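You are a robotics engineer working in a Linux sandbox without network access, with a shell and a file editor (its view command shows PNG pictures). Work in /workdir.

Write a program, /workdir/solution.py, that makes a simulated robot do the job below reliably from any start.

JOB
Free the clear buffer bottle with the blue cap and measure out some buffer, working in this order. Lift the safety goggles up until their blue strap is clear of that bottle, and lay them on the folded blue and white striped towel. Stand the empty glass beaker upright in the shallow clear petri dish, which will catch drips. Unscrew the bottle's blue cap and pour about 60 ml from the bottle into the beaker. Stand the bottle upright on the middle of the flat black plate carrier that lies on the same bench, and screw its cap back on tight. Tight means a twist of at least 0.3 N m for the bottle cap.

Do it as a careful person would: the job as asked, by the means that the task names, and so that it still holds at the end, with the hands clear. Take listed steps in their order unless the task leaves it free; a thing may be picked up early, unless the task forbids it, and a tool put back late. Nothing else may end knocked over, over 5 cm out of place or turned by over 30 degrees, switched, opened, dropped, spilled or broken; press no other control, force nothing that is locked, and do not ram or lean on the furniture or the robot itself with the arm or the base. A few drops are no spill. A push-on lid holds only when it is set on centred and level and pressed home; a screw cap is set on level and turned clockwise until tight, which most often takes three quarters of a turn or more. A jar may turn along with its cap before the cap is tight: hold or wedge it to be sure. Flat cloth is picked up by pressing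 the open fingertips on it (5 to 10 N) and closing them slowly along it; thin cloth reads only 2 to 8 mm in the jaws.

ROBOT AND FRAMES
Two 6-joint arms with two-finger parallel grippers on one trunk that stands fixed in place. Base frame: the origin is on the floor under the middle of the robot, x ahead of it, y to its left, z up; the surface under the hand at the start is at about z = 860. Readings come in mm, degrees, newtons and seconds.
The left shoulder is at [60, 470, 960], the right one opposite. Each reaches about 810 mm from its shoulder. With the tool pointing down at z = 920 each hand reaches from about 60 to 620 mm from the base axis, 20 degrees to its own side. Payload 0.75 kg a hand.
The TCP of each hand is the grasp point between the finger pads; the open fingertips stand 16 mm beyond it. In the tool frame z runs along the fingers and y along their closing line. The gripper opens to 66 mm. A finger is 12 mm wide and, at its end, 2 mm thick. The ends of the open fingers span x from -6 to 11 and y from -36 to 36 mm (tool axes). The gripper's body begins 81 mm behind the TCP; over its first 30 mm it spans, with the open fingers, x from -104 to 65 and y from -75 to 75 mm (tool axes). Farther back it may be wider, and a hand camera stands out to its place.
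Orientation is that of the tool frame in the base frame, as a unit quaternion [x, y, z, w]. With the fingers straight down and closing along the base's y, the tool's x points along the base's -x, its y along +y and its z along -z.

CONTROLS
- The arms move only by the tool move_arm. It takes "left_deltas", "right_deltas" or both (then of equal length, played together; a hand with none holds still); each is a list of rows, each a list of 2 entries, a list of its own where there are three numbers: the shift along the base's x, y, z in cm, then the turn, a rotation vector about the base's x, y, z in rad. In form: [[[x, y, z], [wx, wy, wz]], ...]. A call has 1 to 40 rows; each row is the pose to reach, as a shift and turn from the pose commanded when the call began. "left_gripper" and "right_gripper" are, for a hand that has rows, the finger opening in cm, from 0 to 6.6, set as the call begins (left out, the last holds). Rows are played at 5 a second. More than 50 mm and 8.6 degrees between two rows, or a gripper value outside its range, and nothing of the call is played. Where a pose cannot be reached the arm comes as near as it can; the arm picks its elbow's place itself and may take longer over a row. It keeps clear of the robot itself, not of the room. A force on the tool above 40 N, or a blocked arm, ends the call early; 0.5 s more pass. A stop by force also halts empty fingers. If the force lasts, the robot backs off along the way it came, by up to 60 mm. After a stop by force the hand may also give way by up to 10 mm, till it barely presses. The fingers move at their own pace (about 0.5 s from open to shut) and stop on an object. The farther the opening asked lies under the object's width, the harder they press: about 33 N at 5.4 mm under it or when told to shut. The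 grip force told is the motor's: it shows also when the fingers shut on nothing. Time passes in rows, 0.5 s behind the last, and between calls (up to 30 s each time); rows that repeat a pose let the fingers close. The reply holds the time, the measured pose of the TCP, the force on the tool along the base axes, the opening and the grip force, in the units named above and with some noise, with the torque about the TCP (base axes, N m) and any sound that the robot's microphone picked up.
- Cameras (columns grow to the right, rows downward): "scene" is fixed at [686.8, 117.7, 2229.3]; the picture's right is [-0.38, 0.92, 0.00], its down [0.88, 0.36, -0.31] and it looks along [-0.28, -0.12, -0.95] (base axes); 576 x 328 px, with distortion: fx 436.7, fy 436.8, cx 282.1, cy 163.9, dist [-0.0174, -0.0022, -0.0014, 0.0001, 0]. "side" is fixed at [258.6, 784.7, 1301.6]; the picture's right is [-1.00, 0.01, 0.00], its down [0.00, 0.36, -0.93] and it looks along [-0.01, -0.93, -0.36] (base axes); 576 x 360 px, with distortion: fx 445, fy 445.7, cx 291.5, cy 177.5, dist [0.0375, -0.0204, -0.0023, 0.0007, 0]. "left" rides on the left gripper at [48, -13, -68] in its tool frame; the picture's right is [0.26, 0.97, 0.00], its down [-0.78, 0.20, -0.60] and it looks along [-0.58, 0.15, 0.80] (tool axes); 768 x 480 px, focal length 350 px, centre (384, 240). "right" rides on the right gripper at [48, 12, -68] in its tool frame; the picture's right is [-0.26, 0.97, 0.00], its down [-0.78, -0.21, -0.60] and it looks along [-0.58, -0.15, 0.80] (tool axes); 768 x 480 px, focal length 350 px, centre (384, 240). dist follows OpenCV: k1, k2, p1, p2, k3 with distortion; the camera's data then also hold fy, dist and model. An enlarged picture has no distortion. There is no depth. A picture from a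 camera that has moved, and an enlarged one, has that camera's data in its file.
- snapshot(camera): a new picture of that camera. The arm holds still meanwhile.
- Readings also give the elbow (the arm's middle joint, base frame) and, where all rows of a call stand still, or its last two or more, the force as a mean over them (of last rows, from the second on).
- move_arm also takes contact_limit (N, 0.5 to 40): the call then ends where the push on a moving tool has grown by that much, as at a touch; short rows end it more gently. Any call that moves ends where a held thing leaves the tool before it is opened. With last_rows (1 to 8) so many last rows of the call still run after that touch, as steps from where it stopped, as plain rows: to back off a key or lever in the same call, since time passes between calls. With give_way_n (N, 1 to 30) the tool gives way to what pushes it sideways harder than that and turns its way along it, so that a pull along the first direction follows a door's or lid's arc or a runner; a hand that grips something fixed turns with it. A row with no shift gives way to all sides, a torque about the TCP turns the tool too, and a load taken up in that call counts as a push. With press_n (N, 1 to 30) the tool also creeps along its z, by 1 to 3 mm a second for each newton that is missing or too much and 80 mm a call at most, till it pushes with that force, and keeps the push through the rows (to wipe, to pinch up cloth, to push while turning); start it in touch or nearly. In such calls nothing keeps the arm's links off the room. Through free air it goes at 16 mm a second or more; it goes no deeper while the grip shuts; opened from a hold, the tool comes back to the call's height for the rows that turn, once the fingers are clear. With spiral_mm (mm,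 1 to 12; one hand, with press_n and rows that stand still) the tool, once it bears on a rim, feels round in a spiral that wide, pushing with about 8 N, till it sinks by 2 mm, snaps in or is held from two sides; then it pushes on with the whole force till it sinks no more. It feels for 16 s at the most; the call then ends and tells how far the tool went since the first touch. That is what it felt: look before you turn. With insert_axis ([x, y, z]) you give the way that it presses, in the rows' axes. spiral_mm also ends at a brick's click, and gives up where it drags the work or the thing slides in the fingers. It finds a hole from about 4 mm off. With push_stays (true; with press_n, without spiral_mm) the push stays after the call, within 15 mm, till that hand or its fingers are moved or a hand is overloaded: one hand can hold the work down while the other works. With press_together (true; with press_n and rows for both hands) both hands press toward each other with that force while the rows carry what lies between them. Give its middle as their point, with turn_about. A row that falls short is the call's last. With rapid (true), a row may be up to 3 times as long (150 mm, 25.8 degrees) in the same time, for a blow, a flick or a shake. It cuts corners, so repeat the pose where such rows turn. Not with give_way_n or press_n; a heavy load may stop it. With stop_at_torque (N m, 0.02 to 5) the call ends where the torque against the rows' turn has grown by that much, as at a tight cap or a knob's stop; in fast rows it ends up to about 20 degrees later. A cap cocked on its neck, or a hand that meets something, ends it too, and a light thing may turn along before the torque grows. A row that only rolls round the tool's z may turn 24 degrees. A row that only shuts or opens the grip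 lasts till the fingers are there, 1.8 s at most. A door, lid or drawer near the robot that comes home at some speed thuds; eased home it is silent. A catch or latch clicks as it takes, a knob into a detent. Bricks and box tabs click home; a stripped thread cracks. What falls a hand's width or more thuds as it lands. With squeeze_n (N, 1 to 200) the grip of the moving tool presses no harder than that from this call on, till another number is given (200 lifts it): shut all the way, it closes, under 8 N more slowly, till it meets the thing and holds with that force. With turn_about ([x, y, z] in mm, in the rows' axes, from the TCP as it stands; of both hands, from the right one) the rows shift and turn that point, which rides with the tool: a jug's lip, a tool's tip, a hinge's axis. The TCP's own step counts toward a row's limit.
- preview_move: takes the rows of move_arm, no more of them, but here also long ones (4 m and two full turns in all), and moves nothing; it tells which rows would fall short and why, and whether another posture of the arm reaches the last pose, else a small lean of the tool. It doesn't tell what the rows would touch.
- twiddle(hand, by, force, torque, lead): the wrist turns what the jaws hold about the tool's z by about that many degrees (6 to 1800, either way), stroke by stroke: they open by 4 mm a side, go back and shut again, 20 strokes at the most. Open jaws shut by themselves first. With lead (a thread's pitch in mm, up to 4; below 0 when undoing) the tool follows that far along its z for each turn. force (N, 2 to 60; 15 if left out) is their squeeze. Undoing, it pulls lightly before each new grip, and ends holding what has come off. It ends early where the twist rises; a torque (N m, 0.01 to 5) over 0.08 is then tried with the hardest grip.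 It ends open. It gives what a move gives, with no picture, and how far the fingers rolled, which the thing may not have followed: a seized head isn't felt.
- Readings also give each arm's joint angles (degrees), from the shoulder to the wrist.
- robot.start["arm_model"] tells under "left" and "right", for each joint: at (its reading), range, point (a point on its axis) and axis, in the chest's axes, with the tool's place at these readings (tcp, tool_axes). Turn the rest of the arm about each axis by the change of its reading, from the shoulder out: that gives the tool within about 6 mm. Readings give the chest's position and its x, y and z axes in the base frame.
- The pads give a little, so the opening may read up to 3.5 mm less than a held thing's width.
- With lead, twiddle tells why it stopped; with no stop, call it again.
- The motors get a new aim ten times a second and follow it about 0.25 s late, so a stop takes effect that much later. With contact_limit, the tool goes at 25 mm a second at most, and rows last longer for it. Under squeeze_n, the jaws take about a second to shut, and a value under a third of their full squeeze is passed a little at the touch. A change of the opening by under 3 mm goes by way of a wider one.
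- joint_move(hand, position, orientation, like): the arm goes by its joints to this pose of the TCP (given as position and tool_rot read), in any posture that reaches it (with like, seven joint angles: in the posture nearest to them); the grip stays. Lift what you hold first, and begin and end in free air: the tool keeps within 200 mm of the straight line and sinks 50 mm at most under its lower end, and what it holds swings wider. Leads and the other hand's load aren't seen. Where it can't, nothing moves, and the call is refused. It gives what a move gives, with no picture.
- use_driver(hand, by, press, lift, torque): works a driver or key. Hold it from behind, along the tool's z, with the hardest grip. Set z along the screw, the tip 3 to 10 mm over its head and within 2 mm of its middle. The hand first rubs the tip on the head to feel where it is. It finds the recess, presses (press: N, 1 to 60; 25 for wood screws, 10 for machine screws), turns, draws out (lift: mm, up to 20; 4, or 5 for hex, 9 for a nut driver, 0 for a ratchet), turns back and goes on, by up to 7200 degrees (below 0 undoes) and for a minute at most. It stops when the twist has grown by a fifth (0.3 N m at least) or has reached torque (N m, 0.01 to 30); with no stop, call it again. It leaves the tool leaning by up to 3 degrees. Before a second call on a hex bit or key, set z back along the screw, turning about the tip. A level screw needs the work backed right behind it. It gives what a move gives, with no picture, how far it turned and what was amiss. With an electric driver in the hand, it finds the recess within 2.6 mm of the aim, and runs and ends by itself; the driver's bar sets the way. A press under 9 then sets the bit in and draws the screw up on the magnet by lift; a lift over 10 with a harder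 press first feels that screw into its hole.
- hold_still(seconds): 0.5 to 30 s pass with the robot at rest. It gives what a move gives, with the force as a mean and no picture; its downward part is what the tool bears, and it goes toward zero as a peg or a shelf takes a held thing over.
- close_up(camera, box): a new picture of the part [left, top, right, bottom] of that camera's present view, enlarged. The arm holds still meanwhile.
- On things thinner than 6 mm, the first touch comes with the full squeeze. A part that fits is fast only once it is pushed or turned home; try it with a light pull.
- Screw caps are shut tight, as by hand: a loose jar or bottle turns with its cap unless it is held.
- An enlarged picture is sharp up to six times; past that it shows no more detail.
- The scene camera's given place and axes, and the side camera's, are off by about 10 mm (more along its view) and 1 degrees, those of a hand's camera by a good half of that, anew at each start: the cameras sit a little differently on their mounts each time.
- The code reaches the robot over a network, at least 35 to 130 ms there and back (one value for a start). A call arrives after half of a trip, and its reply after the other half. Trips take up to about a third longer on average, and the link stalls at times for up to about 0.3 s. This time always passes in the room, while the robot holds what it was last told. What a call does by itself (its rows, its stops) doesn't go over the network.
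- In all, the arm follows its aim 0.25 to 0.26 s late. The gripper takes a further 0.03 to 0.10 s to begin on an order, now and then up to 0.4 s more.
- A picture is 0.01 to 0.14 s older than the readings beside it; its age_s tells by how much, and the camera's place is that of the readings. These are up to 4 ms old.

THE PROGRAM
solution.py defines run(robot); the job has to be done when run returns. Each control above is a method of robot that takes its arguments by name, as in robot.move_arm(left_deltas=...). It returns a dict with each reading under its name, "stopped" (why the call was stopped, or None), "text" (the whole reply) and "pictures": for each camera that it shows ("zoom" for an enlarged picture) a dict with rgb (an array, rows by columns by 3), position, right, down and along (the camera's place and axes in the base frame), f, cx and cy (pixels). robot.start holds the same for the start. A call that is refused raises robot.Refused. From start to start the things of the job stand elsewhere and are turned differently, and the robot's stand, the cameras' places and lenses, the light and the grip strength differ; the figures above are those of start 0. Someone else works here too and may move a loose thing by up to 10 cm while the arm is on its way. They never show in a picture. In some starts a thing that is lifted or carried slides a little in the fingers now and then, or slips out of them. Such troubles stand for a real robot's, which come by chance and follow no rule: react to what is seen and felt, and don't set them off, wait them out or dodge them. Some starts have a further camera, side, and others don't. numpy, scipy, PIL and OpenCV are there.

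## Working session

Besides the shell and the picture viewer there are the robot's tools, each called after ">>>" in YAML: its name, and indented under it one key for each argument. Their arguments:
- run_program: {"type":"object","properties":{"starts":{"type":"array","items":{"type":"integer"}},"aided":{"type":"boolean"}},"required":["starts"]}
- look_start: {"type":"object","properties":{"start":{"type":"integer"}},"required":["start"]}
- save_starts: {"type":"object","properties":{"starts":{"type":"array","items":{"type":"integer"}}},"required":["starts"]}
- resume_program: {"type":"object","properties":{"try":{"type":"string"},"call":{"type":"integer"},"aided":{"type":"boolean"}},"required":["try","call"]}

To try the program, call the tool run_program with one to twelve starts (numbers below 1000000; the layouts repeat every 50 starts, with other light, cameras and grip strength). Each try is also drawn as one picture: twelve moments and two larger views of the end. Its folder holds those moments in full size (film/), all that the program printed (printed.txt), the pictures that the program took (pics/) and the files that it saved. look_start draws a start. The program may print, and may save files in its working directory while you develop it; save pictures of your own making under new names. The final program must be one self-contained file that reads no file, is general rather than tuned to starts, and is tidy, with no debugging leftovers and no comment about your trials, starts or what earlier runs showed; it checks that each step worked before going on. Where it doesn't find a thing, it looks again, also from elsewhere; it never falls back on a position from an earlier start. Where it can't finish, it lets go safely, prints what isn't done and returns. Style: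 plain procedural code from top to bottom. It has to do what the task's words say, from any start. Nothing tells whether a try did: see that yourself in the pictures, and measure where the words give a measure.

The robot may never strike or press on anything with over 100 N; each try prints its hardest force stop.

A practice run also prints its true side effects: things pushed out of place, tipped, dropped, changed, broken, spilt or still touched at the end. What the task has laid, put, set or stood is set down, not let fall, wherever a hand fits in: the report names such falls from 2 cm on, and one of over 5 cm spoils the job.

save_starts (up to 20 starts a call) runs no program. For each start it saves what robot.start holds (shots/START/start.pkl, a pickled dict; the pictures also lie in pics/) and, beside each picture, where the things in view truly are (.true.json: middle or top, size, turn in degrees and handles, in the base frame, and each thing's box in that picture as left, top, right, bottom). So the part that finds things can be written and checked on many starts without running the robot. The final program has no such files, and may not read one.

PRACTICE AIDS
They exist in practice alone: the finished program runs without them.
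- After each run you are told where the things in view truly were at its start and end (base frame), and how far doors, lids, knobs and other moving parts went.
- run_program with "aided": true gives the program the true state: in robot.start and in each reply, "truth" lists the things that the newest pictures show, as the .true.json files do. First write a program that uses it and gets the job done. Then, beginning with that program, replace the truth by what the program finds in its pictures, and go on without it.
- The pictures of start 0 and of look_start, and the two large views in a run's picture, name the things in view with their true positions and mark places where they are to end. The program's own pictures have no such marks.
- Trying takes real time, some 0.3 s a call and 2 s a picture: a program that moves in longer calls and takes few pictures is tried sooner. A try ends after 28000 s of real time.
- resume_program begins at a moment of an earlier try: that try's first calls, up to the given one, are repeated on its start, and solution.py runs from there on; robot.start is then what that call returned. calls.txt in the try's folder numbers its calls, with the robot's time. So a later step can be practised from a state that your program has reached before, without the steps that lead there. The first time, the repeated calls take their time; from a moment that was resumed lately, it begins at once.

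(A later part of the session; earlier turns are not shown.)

```bash
cd /workdir && cat src/b_plan.py src/c_cam.py
```

```text
# ---------------------------------------------------------------- keeping clear

# Balls (x, y, z, radius) in the tool frame: of a finger, with y outward from the jaw's face, and of the hand.
FINGER_BALLS = np.array([[4, 3, 10, 6], [2, 6, -6, 10], [0, 11, -28, 17], [0, 16, -55, 22]], float)
FINGERS = 2 * len(FINGER_BALLS)
HAND_BALLS = np.array([[0, y, -92, 24] for y in (-55, -20, 20, 55)] + [
    [48, 0, -82, 20], [-80, 0, -105, 27], [-80, 0, -130, 27], [-40, 0, -105, 22], [0, 0, -125, 36], [0, 0, -165, 32]])
# Upright posts (x, y, radius, height) that make up each thing.
POSTS = {
    "bottle": [(0, 0, 32, 110), (0, 0, 22, 152)],
    "cap": [(0, 0, 21, 16)],
    "beaker": [(0, 0, 37, 96)],
    "dish": [(0, 0, 44, 14)],
    "towel": [(0, 0, 85, 17)],
    "carrier": [(x, y, 35, 30) for x in (-48, 4, 56) for y in (-29, 29)],
    "goggles": [(x, side * y, radius, height) for side in (-1, 1) for x, y, radius, height in (
        (-59, 12, 22, 76), (-48, 42, 22, 76), (-26, 66, 8, 58), (-8, 76, 5, 50), (10, 79, 4, 44), (31, 78, 4, 38),
        (49, 69, 4, 32), (64, 54, 4, 26), (72, 34, 4, 22), (77, 12, 4, 20))],
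}
# Shifts by which a way through the air may dodge, the least first.
DODGES = sorted(np.array(list(itertools.product((0, -70, -140, 70), (0, -90, 90), (0, 45, 100, 170)))), key=length)


def other_hand(hand):
    return HANDS[hand == "left"]


def parked(hand, bend=1):
    """A posture out of everything's way, with the wrist bent down (1) or up (-1)."""
    return np.radians([64 if hand == "left" else -64, -26, 96, 0, 110 if bend > 0 else -25, 0])


def arm_balls(hand, q, opening):
    """Rows of (x, y, z, radius): first the fingers', then those of hand and arm."""
    elbow, wrist, pose = links(model[hand, "shoulder"], q)
    local = [finger(FINGER_BALLS[:, :3], side, opening) for side in (-1, 1)] + [HAND_BALLS[:, :3]]
    arm = [np.linspace(wrist, elbow, 8), np.linspace(elbow, SHOULDER[hand], 8)[1:4]]
    radii = np.r_[FINGER_BALLS[:, 3], FINGER_BALLS[:, 3], HAND_BALLS[:, 3], [33] * 11]
    return np.c_[np.vstack([place(pose, np.vstack(local))] + arm), radii]


def ball_gap(a, b):
    return (cdist(a[:, :3], b[:, :3]) - a[:, 3:] - b[:, 3]).min()


def skin(name):
    """Points on a thing's outside, in its own frame."""
    return np.array([at((x, y) + radius * level(angle)[:2], z) for x, y, radius, height in POSTS[name]
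                     for angle in np.linspace(0, 360, radius // 3 + 1, endpoint=False)
                     for z in np.linspace(0, height, height // 25 + 2)])


SKINS = {name: skin(name) for name in POSTS}


def where(name):
    for hand, (load, hold) in held.items():
        if load == name:
            return compose(pose_of(hand), hold)
    return things[name]


def clearance(hand, path, opening, load, touching=(), beside=None):
    """The least distance of an arm on a path, and of its load, from all else; fingers and load may touch some things."""
    balls = np.array([arm_balls(hand, q, opening) for q in path])
    body = balls[:, FINGERS:].reshape(-1, 4)
    balls = balls.reshape(-1, 4)
    if load and load[1]:
        points = np.vstack([place(compose(forward(hand, q), load[1]), SKINS[load[0]]) for q in path])
        balls = np.vstack([balls, np.c_[points, np.zeros(len(points))]])

    def from_post(part, foot, radius, height):
        sideways = np.hypot(part[:, 0] - foot[0], part[:, 1] - foot[1]) - radius
        return (np.maximum(sideways, part[:, 2] - foot[2] - height) - part[:, 3]).min()

    least = [from_post(body if touching else balls, BENCH * UP, np.inf, 0), from_post(balls, SHOULDER[hand], 95, 0),
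             (now["back edge"] - balls[:, 0] - balls[:, 3]).min()]
    for name in set(things) - {load and load[0]}:
        pose = where(name)
        least += [from_post(body if name in touching else balls, place(pose, [x, y, 0]), radius, height)
                  for x, y, radius, height in POSTS[name]]
    others = arm_balls(other_hand(hand), joints(other_hand(hand)) if beside is None else beside, gap(other_hand(hand)))
    return min(least + [ball_gap(balls, others)])


def ease(hand, path):
    """From 0 to 1, how far a path stays from the joints' ends, the wrist's dead centre and a straight arm."""
    angles = np.degrees(path)
    return min((min(joint_room(hand, q) for q in path) - 2) / 12, (np.abs(angles[:, 4]).min() - 8) / 12,
               (angles[:, 2].min() - 34) / 28, 1)


def ranked(hand, ways, opening, load=None, touching=(), beside=None):
    """The ways (lists of poses, the preferred first) that an arm can take, as (merit, way, path), the best first."""
    ways, found = list(ways), []
    for number, way in enumerate(ways):
        bend = -1 if hand == "left" and way[0][1][2, 2] > -0.6 else 1
        for q in postures(hand, way[0]):
            path = q[4] * bend > 0 and track(hand, way, q, 25, 10)
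            if path and ease(hand, path) > 0:
                room = min(ease(hand, path), clearance(hand, path, opening, load, touching, beside) / 22)
                if room > 0:
                    found.append((room * (1 - 0.4 * number / len(ways)), way, path))
    return sorted(found, key=lambda entry: -entry[0])


def route(hand, goal):
    """Postures by which the arm gets to a goal posture through free air, or None."""
    start, load = joints(hand), held.get(hand)

    def room(stops):
        path = [q for a, b in zip([start] + stops, stops) for q in joint_line(hand, a, b, 25, 10)]
        if load and load[0] in ("bottle", "beaker"):
            lean = max(np.arccos(min((forward(hand, q)[1] @ load[1][1])[2, 2], 1)) for q in path)
            if lean > np.radians(35):
                return -np.inf
        return clearance(hand, path, gap(hand), load)

    def dodged(q, dodge):
        found = nearest_posture(hand, shifted(forward(hand, q), dodge), q)
        usable = found is not None and np.abs(found - q).max() < 1.2 and found[4] * np.sign(q[4]) > 0.15
        return found if usable else q

    def detours():
        tucked_start, tucked_goal = (np.r_[q[0], parked(hand, q[4])[1:]] for q in (start, goal))
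        yield []
        for dodge in DODGES:
            first, middle, last = (dodged(q, dodge) for q in (start, (start + goal) / 2, goal))
            yield from ([middle], [first], [last], [first, last], [first, tucked_start], [tucked_goal, last])

    enough, best = min(28, 0.9 * clearance(hand, [start, goal], gap(hand), load)), (-np.inf, None)
    for stops in detours():
        best = max(best, (room(stops + [goal]), stops + [goal]), key=lambda entry: entry[0])
        if best[0] >= enough:
            break
    return best[1] if best[0] >= min(5, enough) else None


def go_to(hand, goal):
    """Go to a posture by the joints. Returns whether there is a free way."""
    if goal[4] * joints(hand)[4] < 0:
        if not go_to(hand, parked(hand, -goal[4])):
            return False
        swing(hand, parked(hand, goal[4]))
    stops, step = route(hand, goal), 22 if hand in held else 36
    for stop in stops or []:
        if play(hand, joint_line(hand, joints(hand), stop, step, step / 5)):
            raise Trouble(f"the {hand} arm was stopped on its way")
    return stops is not None


def go_to_best(hand, entries):
    """Go to the beginning of the best of the ranked ways that can be got to, and return that way."""
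    for _, way, path in entries[:8]:
        if go_to(hand, path[0]):
            return way
    raise Trouble(f"the {hand} arm finds no free way")


def park(hand):
    goal = parked(hand, joints(hand)[4])
    if np.abs(joints(hand) - goal).max() > 0.1:
        go_to_best(hand, [(1, None, [goal])])

# ---------------------------------------------------------------- cameras

# A finger's tip edge, a point on each silhouette edge that leaves it, and its hull, as
# (x, distance outward from the jaw's face, z) in the tool frame.
TIP_OUTLINE = np.array([[12.5, 9.6, -3], [8.6, 1.4, 15.9], [8.6, 0.1, 15.9], [-1.2, 0.1, 15.9], [-13.4, 3.2, -20]])
FINGER_HULL = np.array([[9, 0, 16], [-1.5, 0, 16], [9, 2, 16], [-1.5, 2, 16], [-28, 6, -62], [-28, 30, -62],
                        [27, 5, -45], [27, 28, -45], [30, 5, -55], [30, 28, -55], [25, 5, -66], [25, 30, -66]], float)


def finger(points, side, opening):
    return (points + [0, opening / 2, 0]) * [1, side, 1]


def told_pose(picture):
    axes = np.stack([picture["right"], picture["down"], picture["along"]], 1)
    return np.array(picture["position"], float), Rotation.from_matrix(axes).as_matrix()


def make_view(camera, picture):
    view = dict(picture, camera=camera, told=told_pose(picture))
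    if camera in HANDS:
        tool_pose = compose(view["told"], inverse(model[camera, "told camera"]))
        view.update(motor=motor_angles(camera), gap=gap(camera), told=rounding(camera, tool_pose))
    view["pose"] = true_camera(view, model)
    view["clear"] = past_arms(view)
    return view


def true_camera(view, guess):
    camera, carrier = view["camera"], view["told"]
    if camera in HANDS:
        carrier = compose(links(guess[camera, "shoulder"], view["motor"] + guess[camera, "offset"])[2], carrier)
    return compose(carrier, guess[camera, "camera"])


def snapshot(camera):
    return make_view(camera, call("snapshot", camera=camera)["pictures"][camera])


def project(view, points, pose=None):
    """Pixel places (column, row) of points; those behind the camera land far outside."""
    local = place(inverse(pose or view["pose"]), points)
    x, y = np.moveaxis(local[..., :2] / np.maximum(local[..., 2:], 1e-3), -1, 0)
    if "dist" in view:
        k1, k2, p1, p2, k3 = view["dist"]
        r = np.minimum(x * x + y * y, 2.0)
        gain = 1 + r * (k1 + r * (k2 + r * k3))
        x, y = x * gain + 2 * p1 * x * y + p2 * (r + 2 * x * x), y * gain + p1 * (r + 2 * y * y) + 2 * p2 * x * y
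    pixels = np.stack([view["cx"] + view["f"] * x, view["cy"] + view.get("fy", view["f"]) * y], -1)
    return np.clip(pixels - 0.5, -3e4, 3e4)


def sample(image, pixels):
    flat = pixels.reshape(pixels.shape[0], -1, 2).astype(np.float32)
    values = cv2.remap(image, flat, None, cv2.INTER_LINEAR)
    return values.reshape(pixels.shape[:-1] + image.shape[2:])


def close_up(camera, centre, radius):
    """An enlarged view of a ball of space."""
    whole = now["whole", camera]
    if camera in HANDS:
        whole = dict(whole, pose=compose(pose_of(camera), model[camera, "camera"]))
    height, width = whole["rgb"].shape[:2]
    depth = max(place(inverse(whole["pose"]), centre)[2], 1.0)
    half = np.clip(radius * whole["f"] / depth, height / 12, height / 2) * np.array([width / height, 1])
    middle = np.clip(project(whole, centre), half, [width, height] - half)
    box = np.round(np.r_[middle - half, middle + half]).astype(int).tolist()
    return make_view(camera, call("close_up", camera=camera, box=box)["pictures"]["zoom"])


def past_fingers(view, margin):
    """Where a hand camera's own fingers, grown by a margin in pixels, do not hide the room."""
    clear = np.ones(view["rgb"].shape[:2], np.uint8)
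    if view["camera"] in HANDS:
        for side in (-1, 1):
            pixels = project(view, finger(FINGER_HULL, side, view["gap"]), model[view["camera"], "camera"])
            hull = cv2.convexHull(np.round(pixels).astype(np.int32))
            cv2.fillConvexPoly(clear, hull, 0)
            cv2.polylines(clear, [hull], True, 0, int(2 * margin + 1))
    return clear > 0


def past_arms(view):
    """Where a view is hidden neither by its own fingers nor by another arm."""
    clear = cv2.erode(past_fingers(view, 6).astype(np.float32), np.ones((5, 5)), borderValue=0)
    for hand in set(HANDS) - {view["camera"]}:
        for ball in arm_balls(hand, joints(hand), gap(hand)):
            depth = place(inverse(view["pose"]), ball[:3])[2]
            if depth > 2 * ball[3]:
                centre = np.round(project(view, ball[:3])).astype(int).tolist()
                cv2.circle(clear, centre, int((ball[3] + 7) * view["f"] / depth), 0, -1)
    return clear


def blur(image, sigma):
    return cv2.GaussianBlur(np.asarray(image, np.float32), (0, 0), sigma)


def log_grey(view, sigma=0.7):
    return np.log(blur(view["rgb"] @ np.full(3, 1 / 3, np.float32), sigma) + 8)


def grid(low, high, cell, z):
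    x, y = np.meshgrid(np.arange(low[0], high[0], cell), np.arange(low[1], high[1], cell), indexing="ij")
    return np.stack([x, y, np.full(x.shape, z)], -1)
```

```bash
cd /workdir && cat src/d_cal.py src/e_see.py
```

```text
# ---------------------------------------------------------------- calibration

# For the left hand (mirrored for the right): TCP, heading, pitch and roll of each survey view.
SURVEY = [((330, 330, 1110), -25, 0, 0), ((420, 230, 1080), -35, -10, -70), ((330, 130, 1090), -50, 0, 10),
          ((400, -40, 1090), -60, 42, 165), ((300, 20, 1080), -25, 40, 150), ((370, 230, 1080), -75, 45, 100),
          ((300, 330, 1070), 15, 40, 140), ((380, 400, 1090), -10, 0, 60)]
# Expected errors: per arm its joints, its camera's place and turn, its shoulder's place and lean; the scene camera.
SPREAD = np.array([1, 1, 1, 2.5, 2.5, 2.5, 5, 5, 8, 0.7, 0.7, 0.7, 3, 3, 3, 0.35, 0.35] * 2 + [8, 8, 16, 1, 1, 1])
PATCH = 15
# Grid cell, search range in cells, patches per pair of views, margin round the fingers, outlier scales.
MATCH_PASSES = [(2.5, 32, 50, 25, (40, 40, 15, 6, 3, 3)), (2.5, 16, 40, 12, (10, 5, 2, 2)), (1.5, 16, 80, 8, (3, 2, 1, 1))]


def model_from(x):
    guess = {("scene", "camera"): (x[-6:-3], rot(np.radians(x[-3:])))}
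    for hand, part in zip(HANDS, x[:-6].reshape(2, -1)):
        guess[hand, "offset"] = np.radians(part[:6])
        guess[hand, "camera"] = compose(model[hand, "told camera"], (part[6:9], rot(np.radians(part[9:12]))))
        guess[hand, "shoulder"] = SHOULDER[hand] + part[12:15], rot(np.radians([*part[15:], 0]))
    return guess


def bench_pattern(view, cell, margin):
    """The bench's mottling as a view sees it, laid flat, where it is usable, and how well that fills each patch."""
    points = grid(*WORKSPACE, cell, BENCH)
    red, green, blue = cv2.split(view["rgb"].astype(np.float32))
    high, low = np.maximum(np.maximum(red, green), blue), np.minimum(np.minimum(red, green), blue)
    plain = past_fingers(view, margin) & (high - low < 0.25 * high + 8) & (high < 235)
    pixels = project(view, points)
    ray = points - view["pose"][0]
    footprint = (ray @ view["pose"][1][:, 2]) ** 2 / view["f"] / np.abs(ray[..., 2])
    usable = ((sample(plain.astype(np.float32), pixels) > 0.99) & (footprint < 4)).astype(np.float32)
    flat = sample(log_grey(view), pixels)

    def smooth(image, mm):
        return blur(image * usable, mm / cell) / (blur(usable, mm / cell) + 1e-6)

    edges = np.abs(smooth(flat, 1.0) - smooth(flat, 3.0)) > 0.055
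    usable *= cv2.dilate(edges.astype(np.uint8), np.ones((int(10 / cell) | 1,) * 2)) == 0
    pattern = smooth(flat, 1.1 * cell) - smooth(flat, 6 * cell)
    pattern = np.clip(pattern / (np.sqrt(smooth(pattern ** 2, 18)) + 0.006), -2, 2) * usable
    cover = cv2.blur(usable, (2 * PATCH + 1,) * 2, borderType=cv2.BORDER_CONSTANT)
    return pattern, usable, cover[PATCH:-PATCH:PATCH, PATCH:-PATCH:PATCH]


def match_patterns(a, b, search, most):
    """Grid places in pattern a and their likes in pattern b, as rows of (i, j, i, j)."""
    size, found = 2 * PATCH + 1, []
    corners = np.argwhere((a[2] > 0.6) & (b[2] > 0.5)) * PATCH
    wide = np.pad(b[0], search)
    for i, j in np.random.default_rng(search).permutation(corners)[:most]:
        patch, mask = (image[i:i + size, j:j + size] for image in a[:2])
        window, own = wide[i:i + 2 * search + size, j:j + 2 * search + size], float((patch ** 2).sum())
        energy = np.maximum(cv2.matchTemplate(window ** 2, mask, cv2.TM_CCORR), 0.4 * own)
        score = cv2.matchTemplate(window, patch, cv2.TM_CCORR) / np.sqrt(energy * own + 1e-6)
        u, v = np.unravel_index(score.argmax(), score.shape)
        if score[u, v] > 0.65 and 0 < min(u, v) and max(u, v) < 2 * search:
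            di, dj = peak_shift(score[u - 1:u + 2, v]), peak_shift(score[u, v - 1:v + 2])
            found.append([i, j, i + u + di - search, j + v + dj - search])
    found = np.array(found, np.float32).reshape(-1, 4) + PATCH
    if len(found) < 5:
        return found[:0]
    warp, agree = cv2.estimateAffine2D(found[:, :2].copy(), found[:, 2:].copy(), ransacReprojThreshold=1.8)
    if warp is None or agree.sum() < 5 or np.abs(warp[:, :2] - np.eye(2)).max() > 0.25:
        return found[:0]
    return found[agree[:, 0] > 0]


def peak_shift(three):
    return float((three[2] - three[0]) / (2 * max(2 * three[1] - three[0] - three[2], 1e-9)))


def find_fingertips(hand, views):
    """Pixel places of both tips: their outline is the one edge that stays put in all views."""
    slopes = [np.clip(np.stack(np.gradient(log_grey(view, 1.0))[::-1], -1), -0.1, 0.1) for view in views]
    slope, view, tips = np.mean(slopes, 0), views[0], []
    shifts = np.stack(np.meshgrid(*[np.arange(-36, 36.1, 0.5)] * 2), -1).reshape(-1, 2)
    for side in (-1, 1):
        outline = project(view, finger(TIP_OUTLINE, side, view["gap"]), model[hand, "camera"])
        score = 0
        for a, b in (outline[0:2], outline[2:4], outline[3:5]):
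            outward = -side * unit([b[1] - a[1], a[0] - b[0]])
            along = a + (b - a) * np.linspace(0.08, 0.92, 14)[:, None]
            score = score + sample(slope @ outward.astype(np.float32), along + shifts[:, None]).mean(1)
        tips.append(outline[2] + shifts[score.argmax()])
    return np.array(tips)


def fit_model(x, views, index, rays, tips, softness):
    """The errors of joints and mounts under which matched rays meet on the bench, and how far apart they stay."""
    sharpness = np.array([1.0 if view["camera"] in HANDS else 0.3 for view in views])[index]
    hand_views = {view["camera"]: view for view in views if view["camera"] in HANDS}

    def apart(guess):
        positions, axes = (np.array(part)[index] for part in zip(*[true_camera(view, guess) for view in views]))
        way = np.einsum("nkij,nkj->nki", axes, rays)
        way *= (BENCH - positions[..., 2:]) / way[..., 2:]
        reach = np.linalg.norm(np.linalg.norm(way, axis=2) * sharpness, axis=1, keepdims=True)
        return np.diff((positions + way)[..., :2], axis=1)[:, 0] * 500 / reach

    def errors(x):
        guess = model_from(x)
        tip_errors = [project(view, finger(TIP_OUTLINE[2], side, view["gap"]), guess[hand, "camera"]) - tip
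                      for hand, view in hand_views.items() for side, tip in zip((-1, 1), tips[hand])]
        return np.r_[(apart(guess) * weight).ravel(), 2 * np.ravel(tip_errors), x / SPREAD]

    for scale in softness:
        distance = np.linalg.norm(apart(model_from(x)), axis=1, keepdims=True)
        weight = 0.5 / np.sqrt(1 + (distance / scale) ** 2) / max(1, scale / 2)
        error = errors(x)
        slopes = np.stack([errors(x + step) - error for step in np.diag(SPREAD) * 1e-3], 1)
        x = x - np.linalg.lstsq(slopes, error, rcond=None)[0] * SPREAD * 1e-3
    return x, np.linalg.norm(apart(model_from(x)), axis=1)


def calibrate(views):
    """Find the joints' offsets and the cameras' true mounts. Returns whether the views agree."""
    x = np.zeros(len(SPREAD))
    for cell, search, most, margin, softness in MATCH_PASSES:
        patterns = [bench_pattern(view, cell, margin) for view in views]
        index, rays = [], []
        for a, b in itertools.combinations(range(len(views)), 2):
            if views[a]["camera"] in HANDS or views[b]["camera"] in HANDS:
                for found in match_patterns(patterns[a], patterns[b], search, most):
                    index.append([a, b])
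                    rays.append([place(inverse(views[k]["pose"]), at(WORKSPACE[0] + cell * part, BENCH))
                                 for k, part in ((a, found[:2]), (b, found[2:]))])
        if len(index) < 30:
            return False
        tips = {hand: find_fingertips(hand, [view for view in views if view["camera"] == hand]) for hand in HANDS}
        x, apart = fit_model(x, views, np.array(index), np.array(rays), tips, softness)
        model.update(model_from(x))
        for view in views:
            view["pose"] = true_camera(view, model)
        DEBUG('cal', cell, search, len(index), np.percentile(apart, [50, 75, 90]).round(2), x.round(1))
    now["whole", "scene"]["pose"] = true_camera(now["whole", "scene"], model)
    cameras = np.array([view["camera"] for view in views])[np.array(index)[apart < 2]]
    shared = [np.sum((cameras == a).any(1) & (cameras == b).any(1))
              for a, b in itertools.combinations(HANDS + ("scene",), 2)]
    DEBUG('shared', shared)
    return np.median(apart) < 1.5 and sorted(shared)[1] > 25


def begin(robot):
    for table in (now, things, held):
        table.clear()
    now.update({key: value for key, value in robot.start.items() if key.startswith(HANDS)}, robot=robot)
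    for hand in HANDS:
        model[hand, "told camera"] = compose(inverse(reading(hand)), told_pose(robot.start["pictures"][hand]))
    model.update(model_from(np.zeros(len(SPREAD))))
    for hand in HANDS:
        set_aim(hand, motor_angles(hand))
    for camera in HANDS + ("scene",):
        now["whole", camera] = make_view(camera, robot.start["pictures"][camera])


def survey(shift):
    """Show the bench to each hand's camera from several sides, then to the scene camera with the arms away."""
    views = []
    swing("right", parked("right"))
    for hand, side in zip(HANDS, (1, -1)):
        for position, towards, pitch, roll in SURVEY:
            pose = (position + shift) * [1, side, 1], tool(side * towards, pitch, side * roll)
            swing(hand, nearest_posture(hand, pose, np.radians([0, 0, 90, 0, 90, 0])))
            call("hold_still", seconds=0.5)
            views.append(snapshot(hand))
        swing(hand, parked(hand))
    return views + overview()


def overview():
    return [close_up("scene", np.array([440, y, BENCH]), 220) for y in (-250, 0, 250)]


# ---------------------------------------------------------------- finding things

def blueness(view, sigma=0.7):
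    red, _, blue = cv2.split(blur(view["rgb"], sigma))
    return np.log((blue + 12) / (red + 12))


def curve(height, corners, measure=log_grey):
    """A level edge of a thing: its height over the thing's foot and what shows it, and its points as complex numbers."""
    corners = np.array([complex(*corner) for corner in corners])
    run = np.r_[0, np.cumsum(np.abs(np.diff(corners)))]
    return (height, measure), np.interp(np.arange(0, run[-1], 0.5), run, corners)


def ring(height, radius, measure=log_grey, centre=(0, 0)):
    return curve(height, [centre + radius * level(angle)[:2] for angle in range(0, 361, 4)], measure)


def mirrored(*curves):
    return [(layer, side) for layer, points in curves for side in (points, points.conj())]


# The things' edges in their own frames. The goggles' x points to the strap, the carrier's away from its screws.
SHAPES = {
    "bottle": [ring(150.7, 20.6, blueness)],
    "cap": [ring(15.3, 20.7, blueness), ring(15.3, 20.6), ring(0.5, 20.8, blueness)],
    "collar": [ring(131.5, 20.8, blueness), ring(131.5, 17.8, blueness)],
    "beaker": [ring(93.5, 34.6), ring(93.5, 34.0), ring(0, 22.2), ring(0, 27.2)],
    "base": [ring(1.5, 33.3)],
    "rim": [ring(93.5, 34.6), ring(93.5, 34.0)],
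    "dish": [ring(12.5, 43.0), ring(0, 33.0), ring(0, 37.4)],
    "carrier": [ring(25, 4, centre=(-50, 25)), ring(25, 4, centre=(-50, -25))] + mirrored(
        curve(23, [(-66, 0), (-66, 45), (66, 45), (66, 0)]),
        curve(20, [(-79, 0), (-79, 52), (-70, 61), (79, 61), (88, 52), (88, 0)]),
        curve(22, [(-35, 52), (-73, 52), (-73, 30)]), curve(22, [(35, 52), (73, 52), (73, 30)])),
    "goggles": mirrored(
        curve(19, [(78, 0), (77, 18), (73, 36), (68, 49)], blueness),
        curve(28, [(68, 49), (65, 55), (50, 70), (41, 75)], blueness),
        curve(40, [(41, 75), (31, 79), (10, 80), (-6, 78)], blueness),
        curve(72, [(-80, 0), (-77, 23), (-68, 45), (-60, 57)]),
        curve(72, [(-39, 0), (-38, 13), (-35, 26), (-30, 40), (-22, 55)])),
}


def laid_flat(view, points, measure):
    """An image made from a view, as it lies on a level grid of points, and the weight that each cell deserves."""
    ray = points - view["pose"][0]
    footprint = (ray @ view["pose"][1][:, 2]) ** 2 / view["f"] / np.maximum(np.abs(ray[..., 2]), 1)
    pixels = project(view, points)
    weight = sample(view["clear"], pixels) / (1 + (footprint / 1.2) ** 4)
    finest = np.percentile(footprint[weight > 0], 30) if weight.any() else 1.0
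    sigma = np.clip(0.4 * (points[1, 0, 0] - points[0, 0, 0]) / finest, 0.5, 4)
    return sample(measure(view, sigma), pixels), weight.astype(np.float32)


def edge_field(views, points, measure):
    """How clearly the views agree on an edge in each cell, as a phasor at twice its angle, and where they see."""
    cell = points[1, 0, 0] - points[0, 0, 0]
    total, seen = 0, 0
    for view in views:
        flat, weight = laid_flat(view, points, measure)
        dx, dy = np.gradient(flat, cell)
        dx2, dy2, dxy = (blur(part, max(0.7, 0.6 / cell)) for part in (dx * dx, dy * dy, dx * dy))
        total = total + weight * (dx2 - dy2 + 2j * dxy) / (dx2 + dy2 + (0.04 / max(cell, 1)) ** 2)
        seen = seen + weight
    return np.array([total / np.maximum(seen, 0.1), np.minimum(seen / 0.1, 1)], np.complex64)


def stamp(curves, yaw, cell, half):
    """The edge field that curves would make, and the cells that they cover."""
    image = np.zeros((2, 2 * half + 1, 2 * half + 1), np.complex64)
    for points in curves:
        points = points * np.exp(1j * np.radians(yaw)) / cell
        cells = np.round(points.real).astype(int) + half, np.round(points.imag).astype(int) + half
        np.add.at(image[0], cells, -np.exp(2j * np.angle(np.gradient(points))))
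        np.add.at(image[1], cells, 1)
    return image


def match_shape(views, shape, low, high, floor, cell, yaws, taken=()):
    """The best fit of a shape whose middle lies between two corners, off places taken: its score, middle and yaw."""
    half = int(max(np.abs(points).max() for _, points in shape) / cell) + 2
    count = sum(len(points) for _, points in shape)
    plane = grid(low - half * cell, high + half * cell, cell, floor)
    size = [fft.next_fast_len(side) for side in plane.shape[:2]]
    spectra = {(height, measure): fft.fft2(edge_field(views, plane + height * UP, measure), size)
               for height, measure in dict(shape)}
    middles = plane[half:-half, half:-half, :2]
    free = np.all([np.linalg.norm(middles - point[:2], axis=2) > 62 for point in taken], 0)
    fits = []
    for yaw in yaws:
        product = sum(spectrum * fft.fft2(stamp([points for other, points in shape if other == layer],
                                                yaw, cell, half), size).conj() for layer, spectrum in spectra.items())
        agree, seen = fft.ifft2(product).real[:, :plane.shape[0] - 2 * half, :plane.shape[1] - 2 * half]
        score = np.pad(free * agree / np.maximum(seen, 0.6 * count), 1, "edge")
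        i, j = np.array(np.unravel_index(score[1:-1, 1:-1].argmax(), agree.shape)) + 1
        index = np.array([i + peak_shift(score[i - 1:i + 2, j]), j + peak_shift(score[i, j - 1:j + 2])]) - 1
        fits.append((float(score[i, j]), at(low + cell * index, floor), float(yaw)))
    return max(fits, key=lambda fit: fit[0])


def find_shape(name, views, low, high, floor=BENCH, taken=()):
    """A rough search between two corners, then a fine one."""
    shape, is_round = SHAPES[name], name not in ("carrier", "goggles")
    _, middle, yaw = match_shape(views, shape, low, high, floor, 1.25 if is_round else 2.0,
                                 [0] if is_round else range(0, 360, 4), taken)
    return match_shape(views, shape, middle[:2] - 6, middle[:2] + 6, floor, 0.5,
                       [0] if is_round else yaw + np.arange(-3, 4))


def find_towel(views, low, high):
    """The patch where blue and white stripes alternate: its share of a towel's area, middle and yaw."""
    cell = 2.0
    points = grid(low - 120, high + 120, cell, BENCH + 16)
    flats = [laid_flat(view, points, blueness) for view in views]
    flat = sum(image * weight for image, weight in flats) / (sum(weight for _, weight in flats) + 1e-3)
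    disc = cv2.getStructuringElement(cv2.MORPH_ELLIPSE, (17, 17))
    blue = (flat > np.median(flat) + 0.2).astype(np.uint8)
    stripes = blue - cv2.morphologyEx(blue, cv2.MORPH_OPEN, disc)
    stripes = cv2.morphologyEx(stripes, cv2.MORPH_OPEN, np.ones((3, 3)))
    patch = cv2.morphologyEx(cv2.morphologyEx(stripes, cv2.MORPH_CLOSE, disc), cv2.MORPH_OPEN, disc)
    outlines = cv2.findContours(patch, cv2.RETR_EXTERNAL, cv2.CHAIN_APPROX_SIMPLE)[0]
    if not outlines:
        return 0.0, at(low, BENCH), 0.0
    outline = max(outlines, key=cv2.contourArea)
    (j, i), _, angle = cv2.minAreaRect(outline)
    return cv2.contourArea(outline) * cell ** 2 / 155 ** 2, at(points[0, 0, :2] + cell * np.array([i, j]), BENCH), -angle


LEAST_SCORES = {"bottle": 0.6, "dish": 0.57, "beaker": 0.55, "carrier": 0.6, "goggles": 0.55, "towel": 0.35}


def locate(name, views, low, high, floor=BENCH):
    """Find a thing between two corners and take note of its pose. Returns whether it is there."""
    if name == "towel":
        score, middle, yaw = find_towel(views, low, high)
    else:
        rivals = ("bottle", "dish") if name == "beaker" and (high - low).max() > 60 else ()
        shape = "rim" if name == "beaker" and floor != BENCH else "collar" if name == "bottle" and now.get("open") else name
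        score, middle, yaw = find_shape(shape, views, low, high, floor, [things[n][0] for n in rivals if n in things])
    DEBUG('locate', name, round(score, 2), middle, yaw, [v['camera'] for v in views], 'true', true_place(name))
    if score >= LEAST_SCORES[name]:
        things[name] = middle, rot_z(np.radians(yaw))
    return score >= LEAST_SCORES[name]


def look(name, *hands):
    """Look at a thing afresh, first where it was and then round about."""
    foot = things[name][0]
    own, size = [snapshot(hand) for hand in hands], np.abs(SKINS[name]).max()
    for reach in (12, 125):
        views = own + [close_up("scene", foot + SKINS[name][:, 2].max() / 2 * UP, size + reach)]
        keep('look', (name, views, foot, foot[2]))
        if locate(name, views, foot[:2] - reach, foot[:2] + reach, foot[2]):
            if reach > 12 or np.abs(things[name][0] - foot)[:2].max() < 10:
                return
    raise Trouble(f"the {name} is not to be seen")


def search(names):
    """Look for things all over the bench: from above, and if need be with the hands' cameras."""
    views = overview()
    missing = [name for name in names if not locate(name, views, *WORKSPACE)]
    for hand, side in zip(HANDS, (1, -1)):
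        if missing and hand not in held:
            for position, towards, pitch, roll in SURVEY[:3]:
                pose = np.array(position) * [1, side, 1], tool(side * towards, pitch, side * roll)
                swing(hand, nearest_posture(hand, pose, parked(hand)))
                call("hold_still", seconds=0.5)
                views.append(snapshot(hand))
            swing(hand, parked(hand))
            missing = [name for name in missing if not locate(name, views, *WORKSPACE)]
    if missing:
        raise Trouble("not found: " + ", ".join(missing))


def clutter():
    """Points on the outlines of the bright things on the bench, the bottle left out."""
    points, views = grid(*WORKSPACE, 4, BENCH + 10), overview()
    flats = [laid_flat(view, points, log_grey) for view in views]
    seen = sum(weight for _, weight in flats)
    flat = sum(image * weight for image, weight in flats) / (seen + 1e-6)
    three = np.ones((3, 3))
    lightest, darkest = cv2.dilate(flat, three), cv2.erode(flat, three)
    outlines = (lightest - darkest > 0.35) & (lightest > np.median(flat[seen > 0]) + 0.45) & (cv2.erode(seen, three) > 0)
    points = points[outlines]
    eye, foot = views[0]["pose"][0], things["bottle"][0]
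    shadow = [eye + (foot + z * UP - eye) * (eye[2] - BENCH) / (eye[2] - BENCH - z) for z in (0, 50, 100, 150)]
    return points[cdist(points, shadow).min(1) > 46]


def cap_in_hand(view, hold):
    """The cap's pose in the tool frame, from its outline in the hand's own view, and how well that fits."""
    camera, middle = model["right", "camera"], place(hold, 8 * UP)
    near = heading(place(inverse(hold), camera[0]))
    arc = np.array([level(near + turn) for turn in np.linspace(-66, 66, 14)])
    sides = np.array([level(near + side * 76) for side in (-1, 1) for _ in range(7)])
    # The near edges of top and bottom, their far edges, the wall's upper end and its sides; and the way out of each.
    edges = np.array([20.3 * arc + 7.8 * UP, 20.7 * arc - 7.8 * UP, 7.8 * UP - 20.3 * arc, -7.8 * UP - 20.7 * arc,
                      21 * arc + 6.5 * UP, 21 * sides + np.outer(np.tile(np.linspace(-6, 5, 7), 2), UP)])
    outward = np.array([[UP] * 14, [-UP] * 14] * 2 + [[UP] * 14, sides])
    best = np.zeros(4)
    for width, steps, counts in ((0.9, (1.3, 1.2, 1.3, 4), (7, 1, 7, 8)), (0.35, (0.4, 0.4, 0.4, 1), (4, 2, 4, 5))):
        colours = np.dstack([log_grey(view, 2.5 * width), 2 * blueness(view, 2.5 * width)])
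        tries = best + steps * np.array(list(itertools.product(*[range(-count, count + 1) for count in counts])))
        axes = Rotation.from_euler("y", tries[:, 3:], degrees=True).as_matrix() @ hold[1]
        inner, outer = (sample(colours, project(view, np.einsum("nij,ekj->neki", axes, edges + step * outward)
                                                + (middle + tries[:, :3])[:, None, None], camera))
                        for step in (-width, width))
        clear = np.tanh(np.linalg.norm(inner - outer, axis=3) / 0.5).mean(2)
        eye = np.sum((camera[0] - middle - tries[:, :3]) * axes[:, :, 2], 1)
        rims = np.where(np.c_[eye > 8, eye < -8], clear[:, 2:4], clear[:, :2])
        blue = np.clip(inner[:, 1::4, :, 1] / 0.4, 0, 1).mean((1, 2))
        scores = (rims.sum(1) + clear[:, 4] / 2 + 1.5 * clear[:, 5]) / 4 * blue
        best = tries[scores.argmax()]
    return shifted(turned(hold, middle, np.radians([0, best[3], 0])), best[:3]), scores.max()
```

```bash
cd /workdir && cat dev/dbg.py dev/off.py dev/v9.py dev/v10.py dev/mk.sh dev/sum.sh dev/ed.py dev/dryall.sh; ls runs | tail -20
```

```text
import pickle, time as _time
np.set_printoptions(precision=2, suppress=True, linewidth=220)
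LOG=[]
def DEBUG(*a):
    with open('debug.txt','a') as f: print('[%.0f]'%now.get('time',0),*a,file=f)
def keep(tag,v): LOG.append((tag,v)); return v
def save():
    pickle.dump({'log':LOG,'model':model,'lead':lead,'aim':aim,'now':{k:v for k,v in now.items() if k!='robot'}},open('log.pkl','wb'))
def restore(robot,run,exact=True):
    d=pickle.load(open('/workdir/runs/%s/log.pkl'%run,'rb'))
    model.update(d['model']); now.update(d['now']); now['robot']=robot
    call('hold_still',seconds=0.5)
    for h in HANDS: forget_aim(h)
    if exact and 'aim' in d: aim.update(d['aim']); lead.update(d['lead'])
def truth(r,name):
    return [t for t in r['truth'] if t['name']==name and ('centre' in t or name=='bench carrier')][0]
def jgo(hand,pose,q=None,**kw):
    q=nearest_posture(hand,pose,joints(hand) if q is None else np.radians(q))
    assert q is not None,'no ik'
    return play(hand,joint_line(hand,joints(hand),q),**kw)
def err(hand,pose):
    a=pose_of(hand); return np.r_[a[0]-pose[0],np.degrees(rotvec(a[1]@pose[1].T))].round(1)
def st(hand): return 'gap',gap(hand),now[hand+'_finger_force'],'F',now[hand+'_force'],'T',now[hand+'_torque']
def fine(hand,pose,n=4,tol=1.0,**kw):
    slide(hand,pose,**kw); out=[err(hand,pose)]
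    for k in range(n):
        d,a=miss(hand,pose)
        if d<tol and a<.7: break
        slide(hand,pose); out.append(err(hand,pose))
    return ' '.join(map(str,out))
def tr(r,*names):
    return [(t['name'],t['centre'],t['yaw'],t['tilt'],t['foot_top_z']) for t in r['truth'] if t['name'] in names and 'centre' in t]
def peek(cam,c,r,*names):
    v=keep('peek',close_up(cam,np.array(c,float),r)); DEBUG('  peek',len(LOG),tr(now['last'],*names)); return v
def fixside(robot):
    model['side','camera']=np.zeros(3),np.eye(3); now['whole','side']=make_view('side',robot.snapshot(camera='side')['pictures']['side'])
_call=call
def call(control,**a):
    r=_call(control,**a); now['last']={k:v for k,v in r.items() if k!='pictures'}
    if r.get('stopped'): DEBUG('STOP',control,r['stopped'])
    for k in r:
        if 'sound' in k or 'hear' in k or 'short' in k: DEBUG('NOTE',k,r[k])
    return r
def rel():
    try: return _rel()
    except IndexError: return 'no truth'
def _rel():
    b,c=truth(now['last'],'buffer bottle'),truth(now['last'],'bottle cap')
    return 'cap-b %s %d tilt %d %d b %s %d'%(np.array(c['centre'])-b['centre'],(c['yaw']-b['yaw'])%360,b['tilt'],c['tilt'],b['centre'],b['yaw'])
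def jac(h,q):
    p,R=forward(h,q); J=np.zeros((6,6))
    for i in range(6):
        d=np.zeros(6); d[i]=1e-5; p2,R2=forward(h,q+d); J[:3,i]=(p2-p)/1e-5/1000; J[3:,i]=rotvec(R2@R.T)/1e-5
    return J
_play=play
def play(hand,path,push=None,**o):
    r=_play(hand,path,push,**o); m=miss(hand,forward(hand,path[-1]))
    if not r and (m[0]>25 or m[1]>8): DEBUG('MISS',hand,m,np.degrees(path[-1]))
    return r
TRUE={'bottle':'buffer bottle','beaker':'lab beaker','dish':'petri dish','carrier':'bench carrier','goggles':'safety goggles','towel':'blotting towel','cap':'bottle cap'}
MID={'bottle':74,'beaker':47.5,'goggles':37,'cap':8}
def true_place(name):
    try: t=truth(now['last'],TRUE[name]); return t.get('centre') or t['top'],t['yaw'],t.get('tilt')
    except Exception: return None
def hold_error(hand):
    name=held[hand][0]; t=true_place(name)
    if not t: return 'no truth'
    w=where(name); return 'true-model %s tilt true %s model %.1f'%((np.array(t[0])-place(w,[0,0,MID[name]])).round(1),t[2],np.degrees(np.arccos(min(w[1][2,2],1))))
def slim(x):
    if isinstance(x,dict) and 'rgb' in x and x['rgb'].ndim==3:
        return dict(x,rgb=cv2.imencode('.jpg',x['rgb'],[cv2.IMWRITE_JPEG_QUALITY,97,cv2.IMWRITE_JPEG_SAMPLING_FACTOR,cv2.IMWRITE_JPEG_SAMPLING_FACTOR_444])[1],clear=cv2.imencode('.png',x['clear'].astype(np.uint8))[1])
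    if isinstance(x,(list,tuple)): return type(x)(slim(y) for y in x)
    if isinstance(x,dict): return {k:slim(v) for k,v in x.items()}
    return x
def keep(tag,v): LOG.append((tag,slim(v))); return v
def state(): return dict(model=dict(model),lead=dict(lead),aim=dict(aim),droop=dict(droop),things=dict(things),held=dict(held),now={k:v for k,v in now.items() if k!='robot'})
MARKS={}; NCALL=[0]
def mark(tag): MARKS[tag]=dict(state(),ncall=NCALL[0]); DEBUG('MARK',tag,'call',NCALL[0])
def save(): pickle.dump(dict(state(),log=LOG,marks=MARKS),open('log.pkl','wb'))
def restore(robot,run,tag=None):
    d=pickle.load(open('/workdir/runs/%s/log.pkl'%run,'rb'))
    if tag: d=d['marks'][tag]; NCALL[0]=d['ncall']
    for k in('model','lead','aim','droop','things','held','now'): globals()[k].update(d[k])
    now['robot']=robot
_call2=call
def call(control,**a):
    NCALL[0]+=1
    return _call2(control,**a)
def guarded(*steps):
    import traceback
    try:
        for s in steps:
            t=_time.process_time(); assert attempt(s); DEBUG('cpu',round(_time.process_time()-t,1)); mark(s.__name__)
    except Exception: DEBUG(traceback.format_exc()[-700:])
    save()
def miss(hand,pose):
    a=pose_of(hand); return length(a[0]-pose[0]),degrees_between(a[1],pose[1])
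def fixup(): now.setdefault("back edge", max(foot[0] for foot, _ in things.values()) + 100)
def fixup(): now.setdefault("back edge", max(foot[0] for foot, _ in things.values()) + 100); now.setdefault("cap pitch", 52)
def resteady(): steady_bottle("collar", CARRIER_TOP)
_call3=call; INHAND={}
def call(control,**a):
    r=_call3(control,**a)
    for h in HANDS:
        if h not in held: INHAND.pop(h,0); continue
        n=held[h][0]; t=true_place(n)
        if not t or 'left_joint angles' not in now: continue
        p=place(inverse(pose_of(h)),np.array(t[0])); w=compose(pose_of(h),held[h][1]); dt=t[2]-np.degrees(np.arccos(min(w[1][2,2],1)))
        if h in INHAND and length(p-INHAND[h][0])>(8 if n=='cap' else 3.5): DEBUG('SLID',n,(p-INHAND[h][0]).round(0),'tilt off',round(dt),'z',t[0][2],'gap',gap(h))
        INHAND[h]=p,dt
    return r
import sys,glob,json
sys.path.insert(0,'/workdir/dev')
for _f in sorted(glob.glob('/workdir/src/*.py'))+['/workdir/dev/dbg.py']: exec(compile(open(_f).read(),_f,'exec'))
from mont import montage
def load(run):
    d=pickle.load(open(f'/workdir/runs/{run}/log.pkl','rb'))
    model.update(d['model']); now.update(d['now']); things.update(d.get('things',{})); return fat(d['log'])
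def fat(x):
    if isinstance(x,dict) and 'rgb' in x and x['rgb'].ndim<3: return dict(x,rgb=cv2.imdecode(x['rgb'],1),clear=cv2.imdecode(x['clear'],0).astype(np.float32))
    if isinstance(x,(list,tuple)): return type(x)(fat(y) for y in x)
    if isinstance(x,dict): return {k:fat(v) for k,v in x.items()}
    return x
def fix(v): v['pose']=true_camera(v,model); return v
def bgr(v,g=.7): return np.ascontiguousarray((255*(v['rgb'][...,::-1]/255.)**g).astype(np.uint8))
def draw(im,v,P,col=(0,255,0),closed=False,k=1):
    cv2.polylines(im,[np.round(((project(v,P)+.5)*k-.5)*8).astype(np.int32)],closed,col,1,cv2.LINE_AA,3)
def facing(v,centre,r,n=400,up=UP):
    "the view resampled on a plane through centre that faces the camera"
    a=unit(centre-v['pose'][0]); x=unit(np.cross(a,up)); y=np.cross(a,x); t=np.linspace(-r,r,n)
    P=centre+t[None,:,None]*x+t[:,None,None]*y
    w=dict(v,pose=(v['pose'][0],np.stack([x,y,a],1)),f=length(centre-v['pose'][0])*(n-1)/2/r,cx=n/2,cy=n/2,rgb=sample(v['rgb'],project(v,P))); w.pop('dist',0); w.pop('fy',0); return w
from dev.off import *
def views(x):
    if isinstance(x,dict): return [x] if 'rgb' in x else []
    return [v for y in x for v in views(y)] if isinstance(x,(list,tuple)) else []
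def mont(ims,w=560):
    cols=1680//w if len(ims)>4 else 2
    ims=[cv2.resize(i,(w,int(w*.6)),interpolation=cv2.INTER_AREA) for i in ims]; ims+=[0*ims[0]]*(-len(ims)%cols)
    cv2.imwrite('/tmp/m.png',np.vstack([np.hstack(ims[k:k+cols]) for k in range(0,len(ims),cols)]))
if __name__=='__main__':
    L=load(sys.argv[1]); ims=[bgr(v) for t,x in L if t in sys.argv[2].split(',') for v in views(x)]
    mont([ims[i] for i in eval(sys.argv[3])] if len(sys.argv)>3 else ims,int(sys.argv[4]) if len(sys.argv)>4 else 560)
from dev.off import *
L=[v for t,v in load(sys.argv[1]) if t=='pour']; foot=things['beaker'][0]
idx=eval(sys.argv[2]); r=int(sys.argv[3]); F=[facing(L[i],foot+22*UP,46,276) for i in [r]+idx]
top=[];bot=[]
for f in F[1:]:
    im=bgr(f,1)
    d=np.log(blur(f['rgb'],1.5)+8)-np.log(blur(F[0]['rgb'],1.5)+8); d-=np.median(d[40:100],axis=(0,1)); d=np.clip(128+400*d[...,::-1],0,255).astype(np.uint8).copy()
    for z in range(0,45,10):
        p=project(f,foot+z*UP+38*f['pose'][1][:,0]).astype(int); cv2.line(im,tuple(p),(p[0]+12,p[1]),(0,0,255),1); cv2.line(d,tuple(p),(p[0]+12,p[1]),(0,0,255),1)
    top.append(im[60:240]); bot.append(d[60:240])
cv2.imwrite('/tmp/m.png',np.vstack([np.hstack(top),np.hstack(bot)]))
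# mk.sh steps [run tag] [extra file]
cd /workdir
if [ -n "$2" ]; then
echo "def run(robot):
    restore(robot,'$2','$3'); guarded($1)" > dev/exp_tmp.py; grep -h "MARK $3" runs/$2/debug.txt
else
echo "def run(robot):
    begin(robot); guarded($1)" > dev/exp_tmp.py
fi
bash dev/build.sh $4 dev/exp_tmp.py; python3 -m pyflakes solution.py 2>/dev/null | grep undefined
# sum.sh run [pattern]: the lines of a run's debug file that matter
cd /workdir; for d in runs/$1*; do echo "== $d"; grep -a -E "${2:-Trouble|Error|MISS|STOP|SLID|NOTE|take|pull|screw|placed|end |sight|cap in|slope|retry}" $d/debug.txt | cut -c1-${W:-200}; done
class Ed:
    def __init__(s,f): s.f=f; s.s=open(f).read()
    def rep(s,a,b):
        assert a in s.s,a
        s.s=s.s.replace(a,b,1); return s
    def between(s,a,b,new):
        i=s.s.index(a); j=s.s.index(b,i) if b else len(s.s)
        s.s=s.s[:i]+new+s.s[j:]; return s
    def save(s): open(s.f,'w').write(s.s)
cd /workdir; ALL=${ALL:-move_goggles,move_beaker,make_room,open_bottle,start_pour,test_pour,stand_bottle,close_bottle,leave_bottle,return_carrier}
(timeout 570 python3 -m dev.fake $ALL "list(${1:-range(40)})[::2]" > /tmp/a.txt 2>&1 &  timeout 570 python3 -m dev.fake $ALL "list(${1:-range(40)})[1::2]" > /tmp/b.txt 2>&1; wait); cat /tmp/a.txt /tmp/b.txt | sort -n | sed 's/ e1.0//g; s/ | /|/g; s/|swing//g; s/:[lr] m0*/ /g; s/spot \[0 0\]//; s/ r[2-9][0-9]\/[0-9]//g; s/ e0/ e/g' | cut -c1-250
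028_start7
029_start7
030_start7
031_start7
032_start7
033_start7
034_start7
035_start5
036_start5
037_start38
038_start38
039_start38
040_start101
040_start53
040_start54
040_start59
040_start62
040_start72
040_start78
040_start85
```

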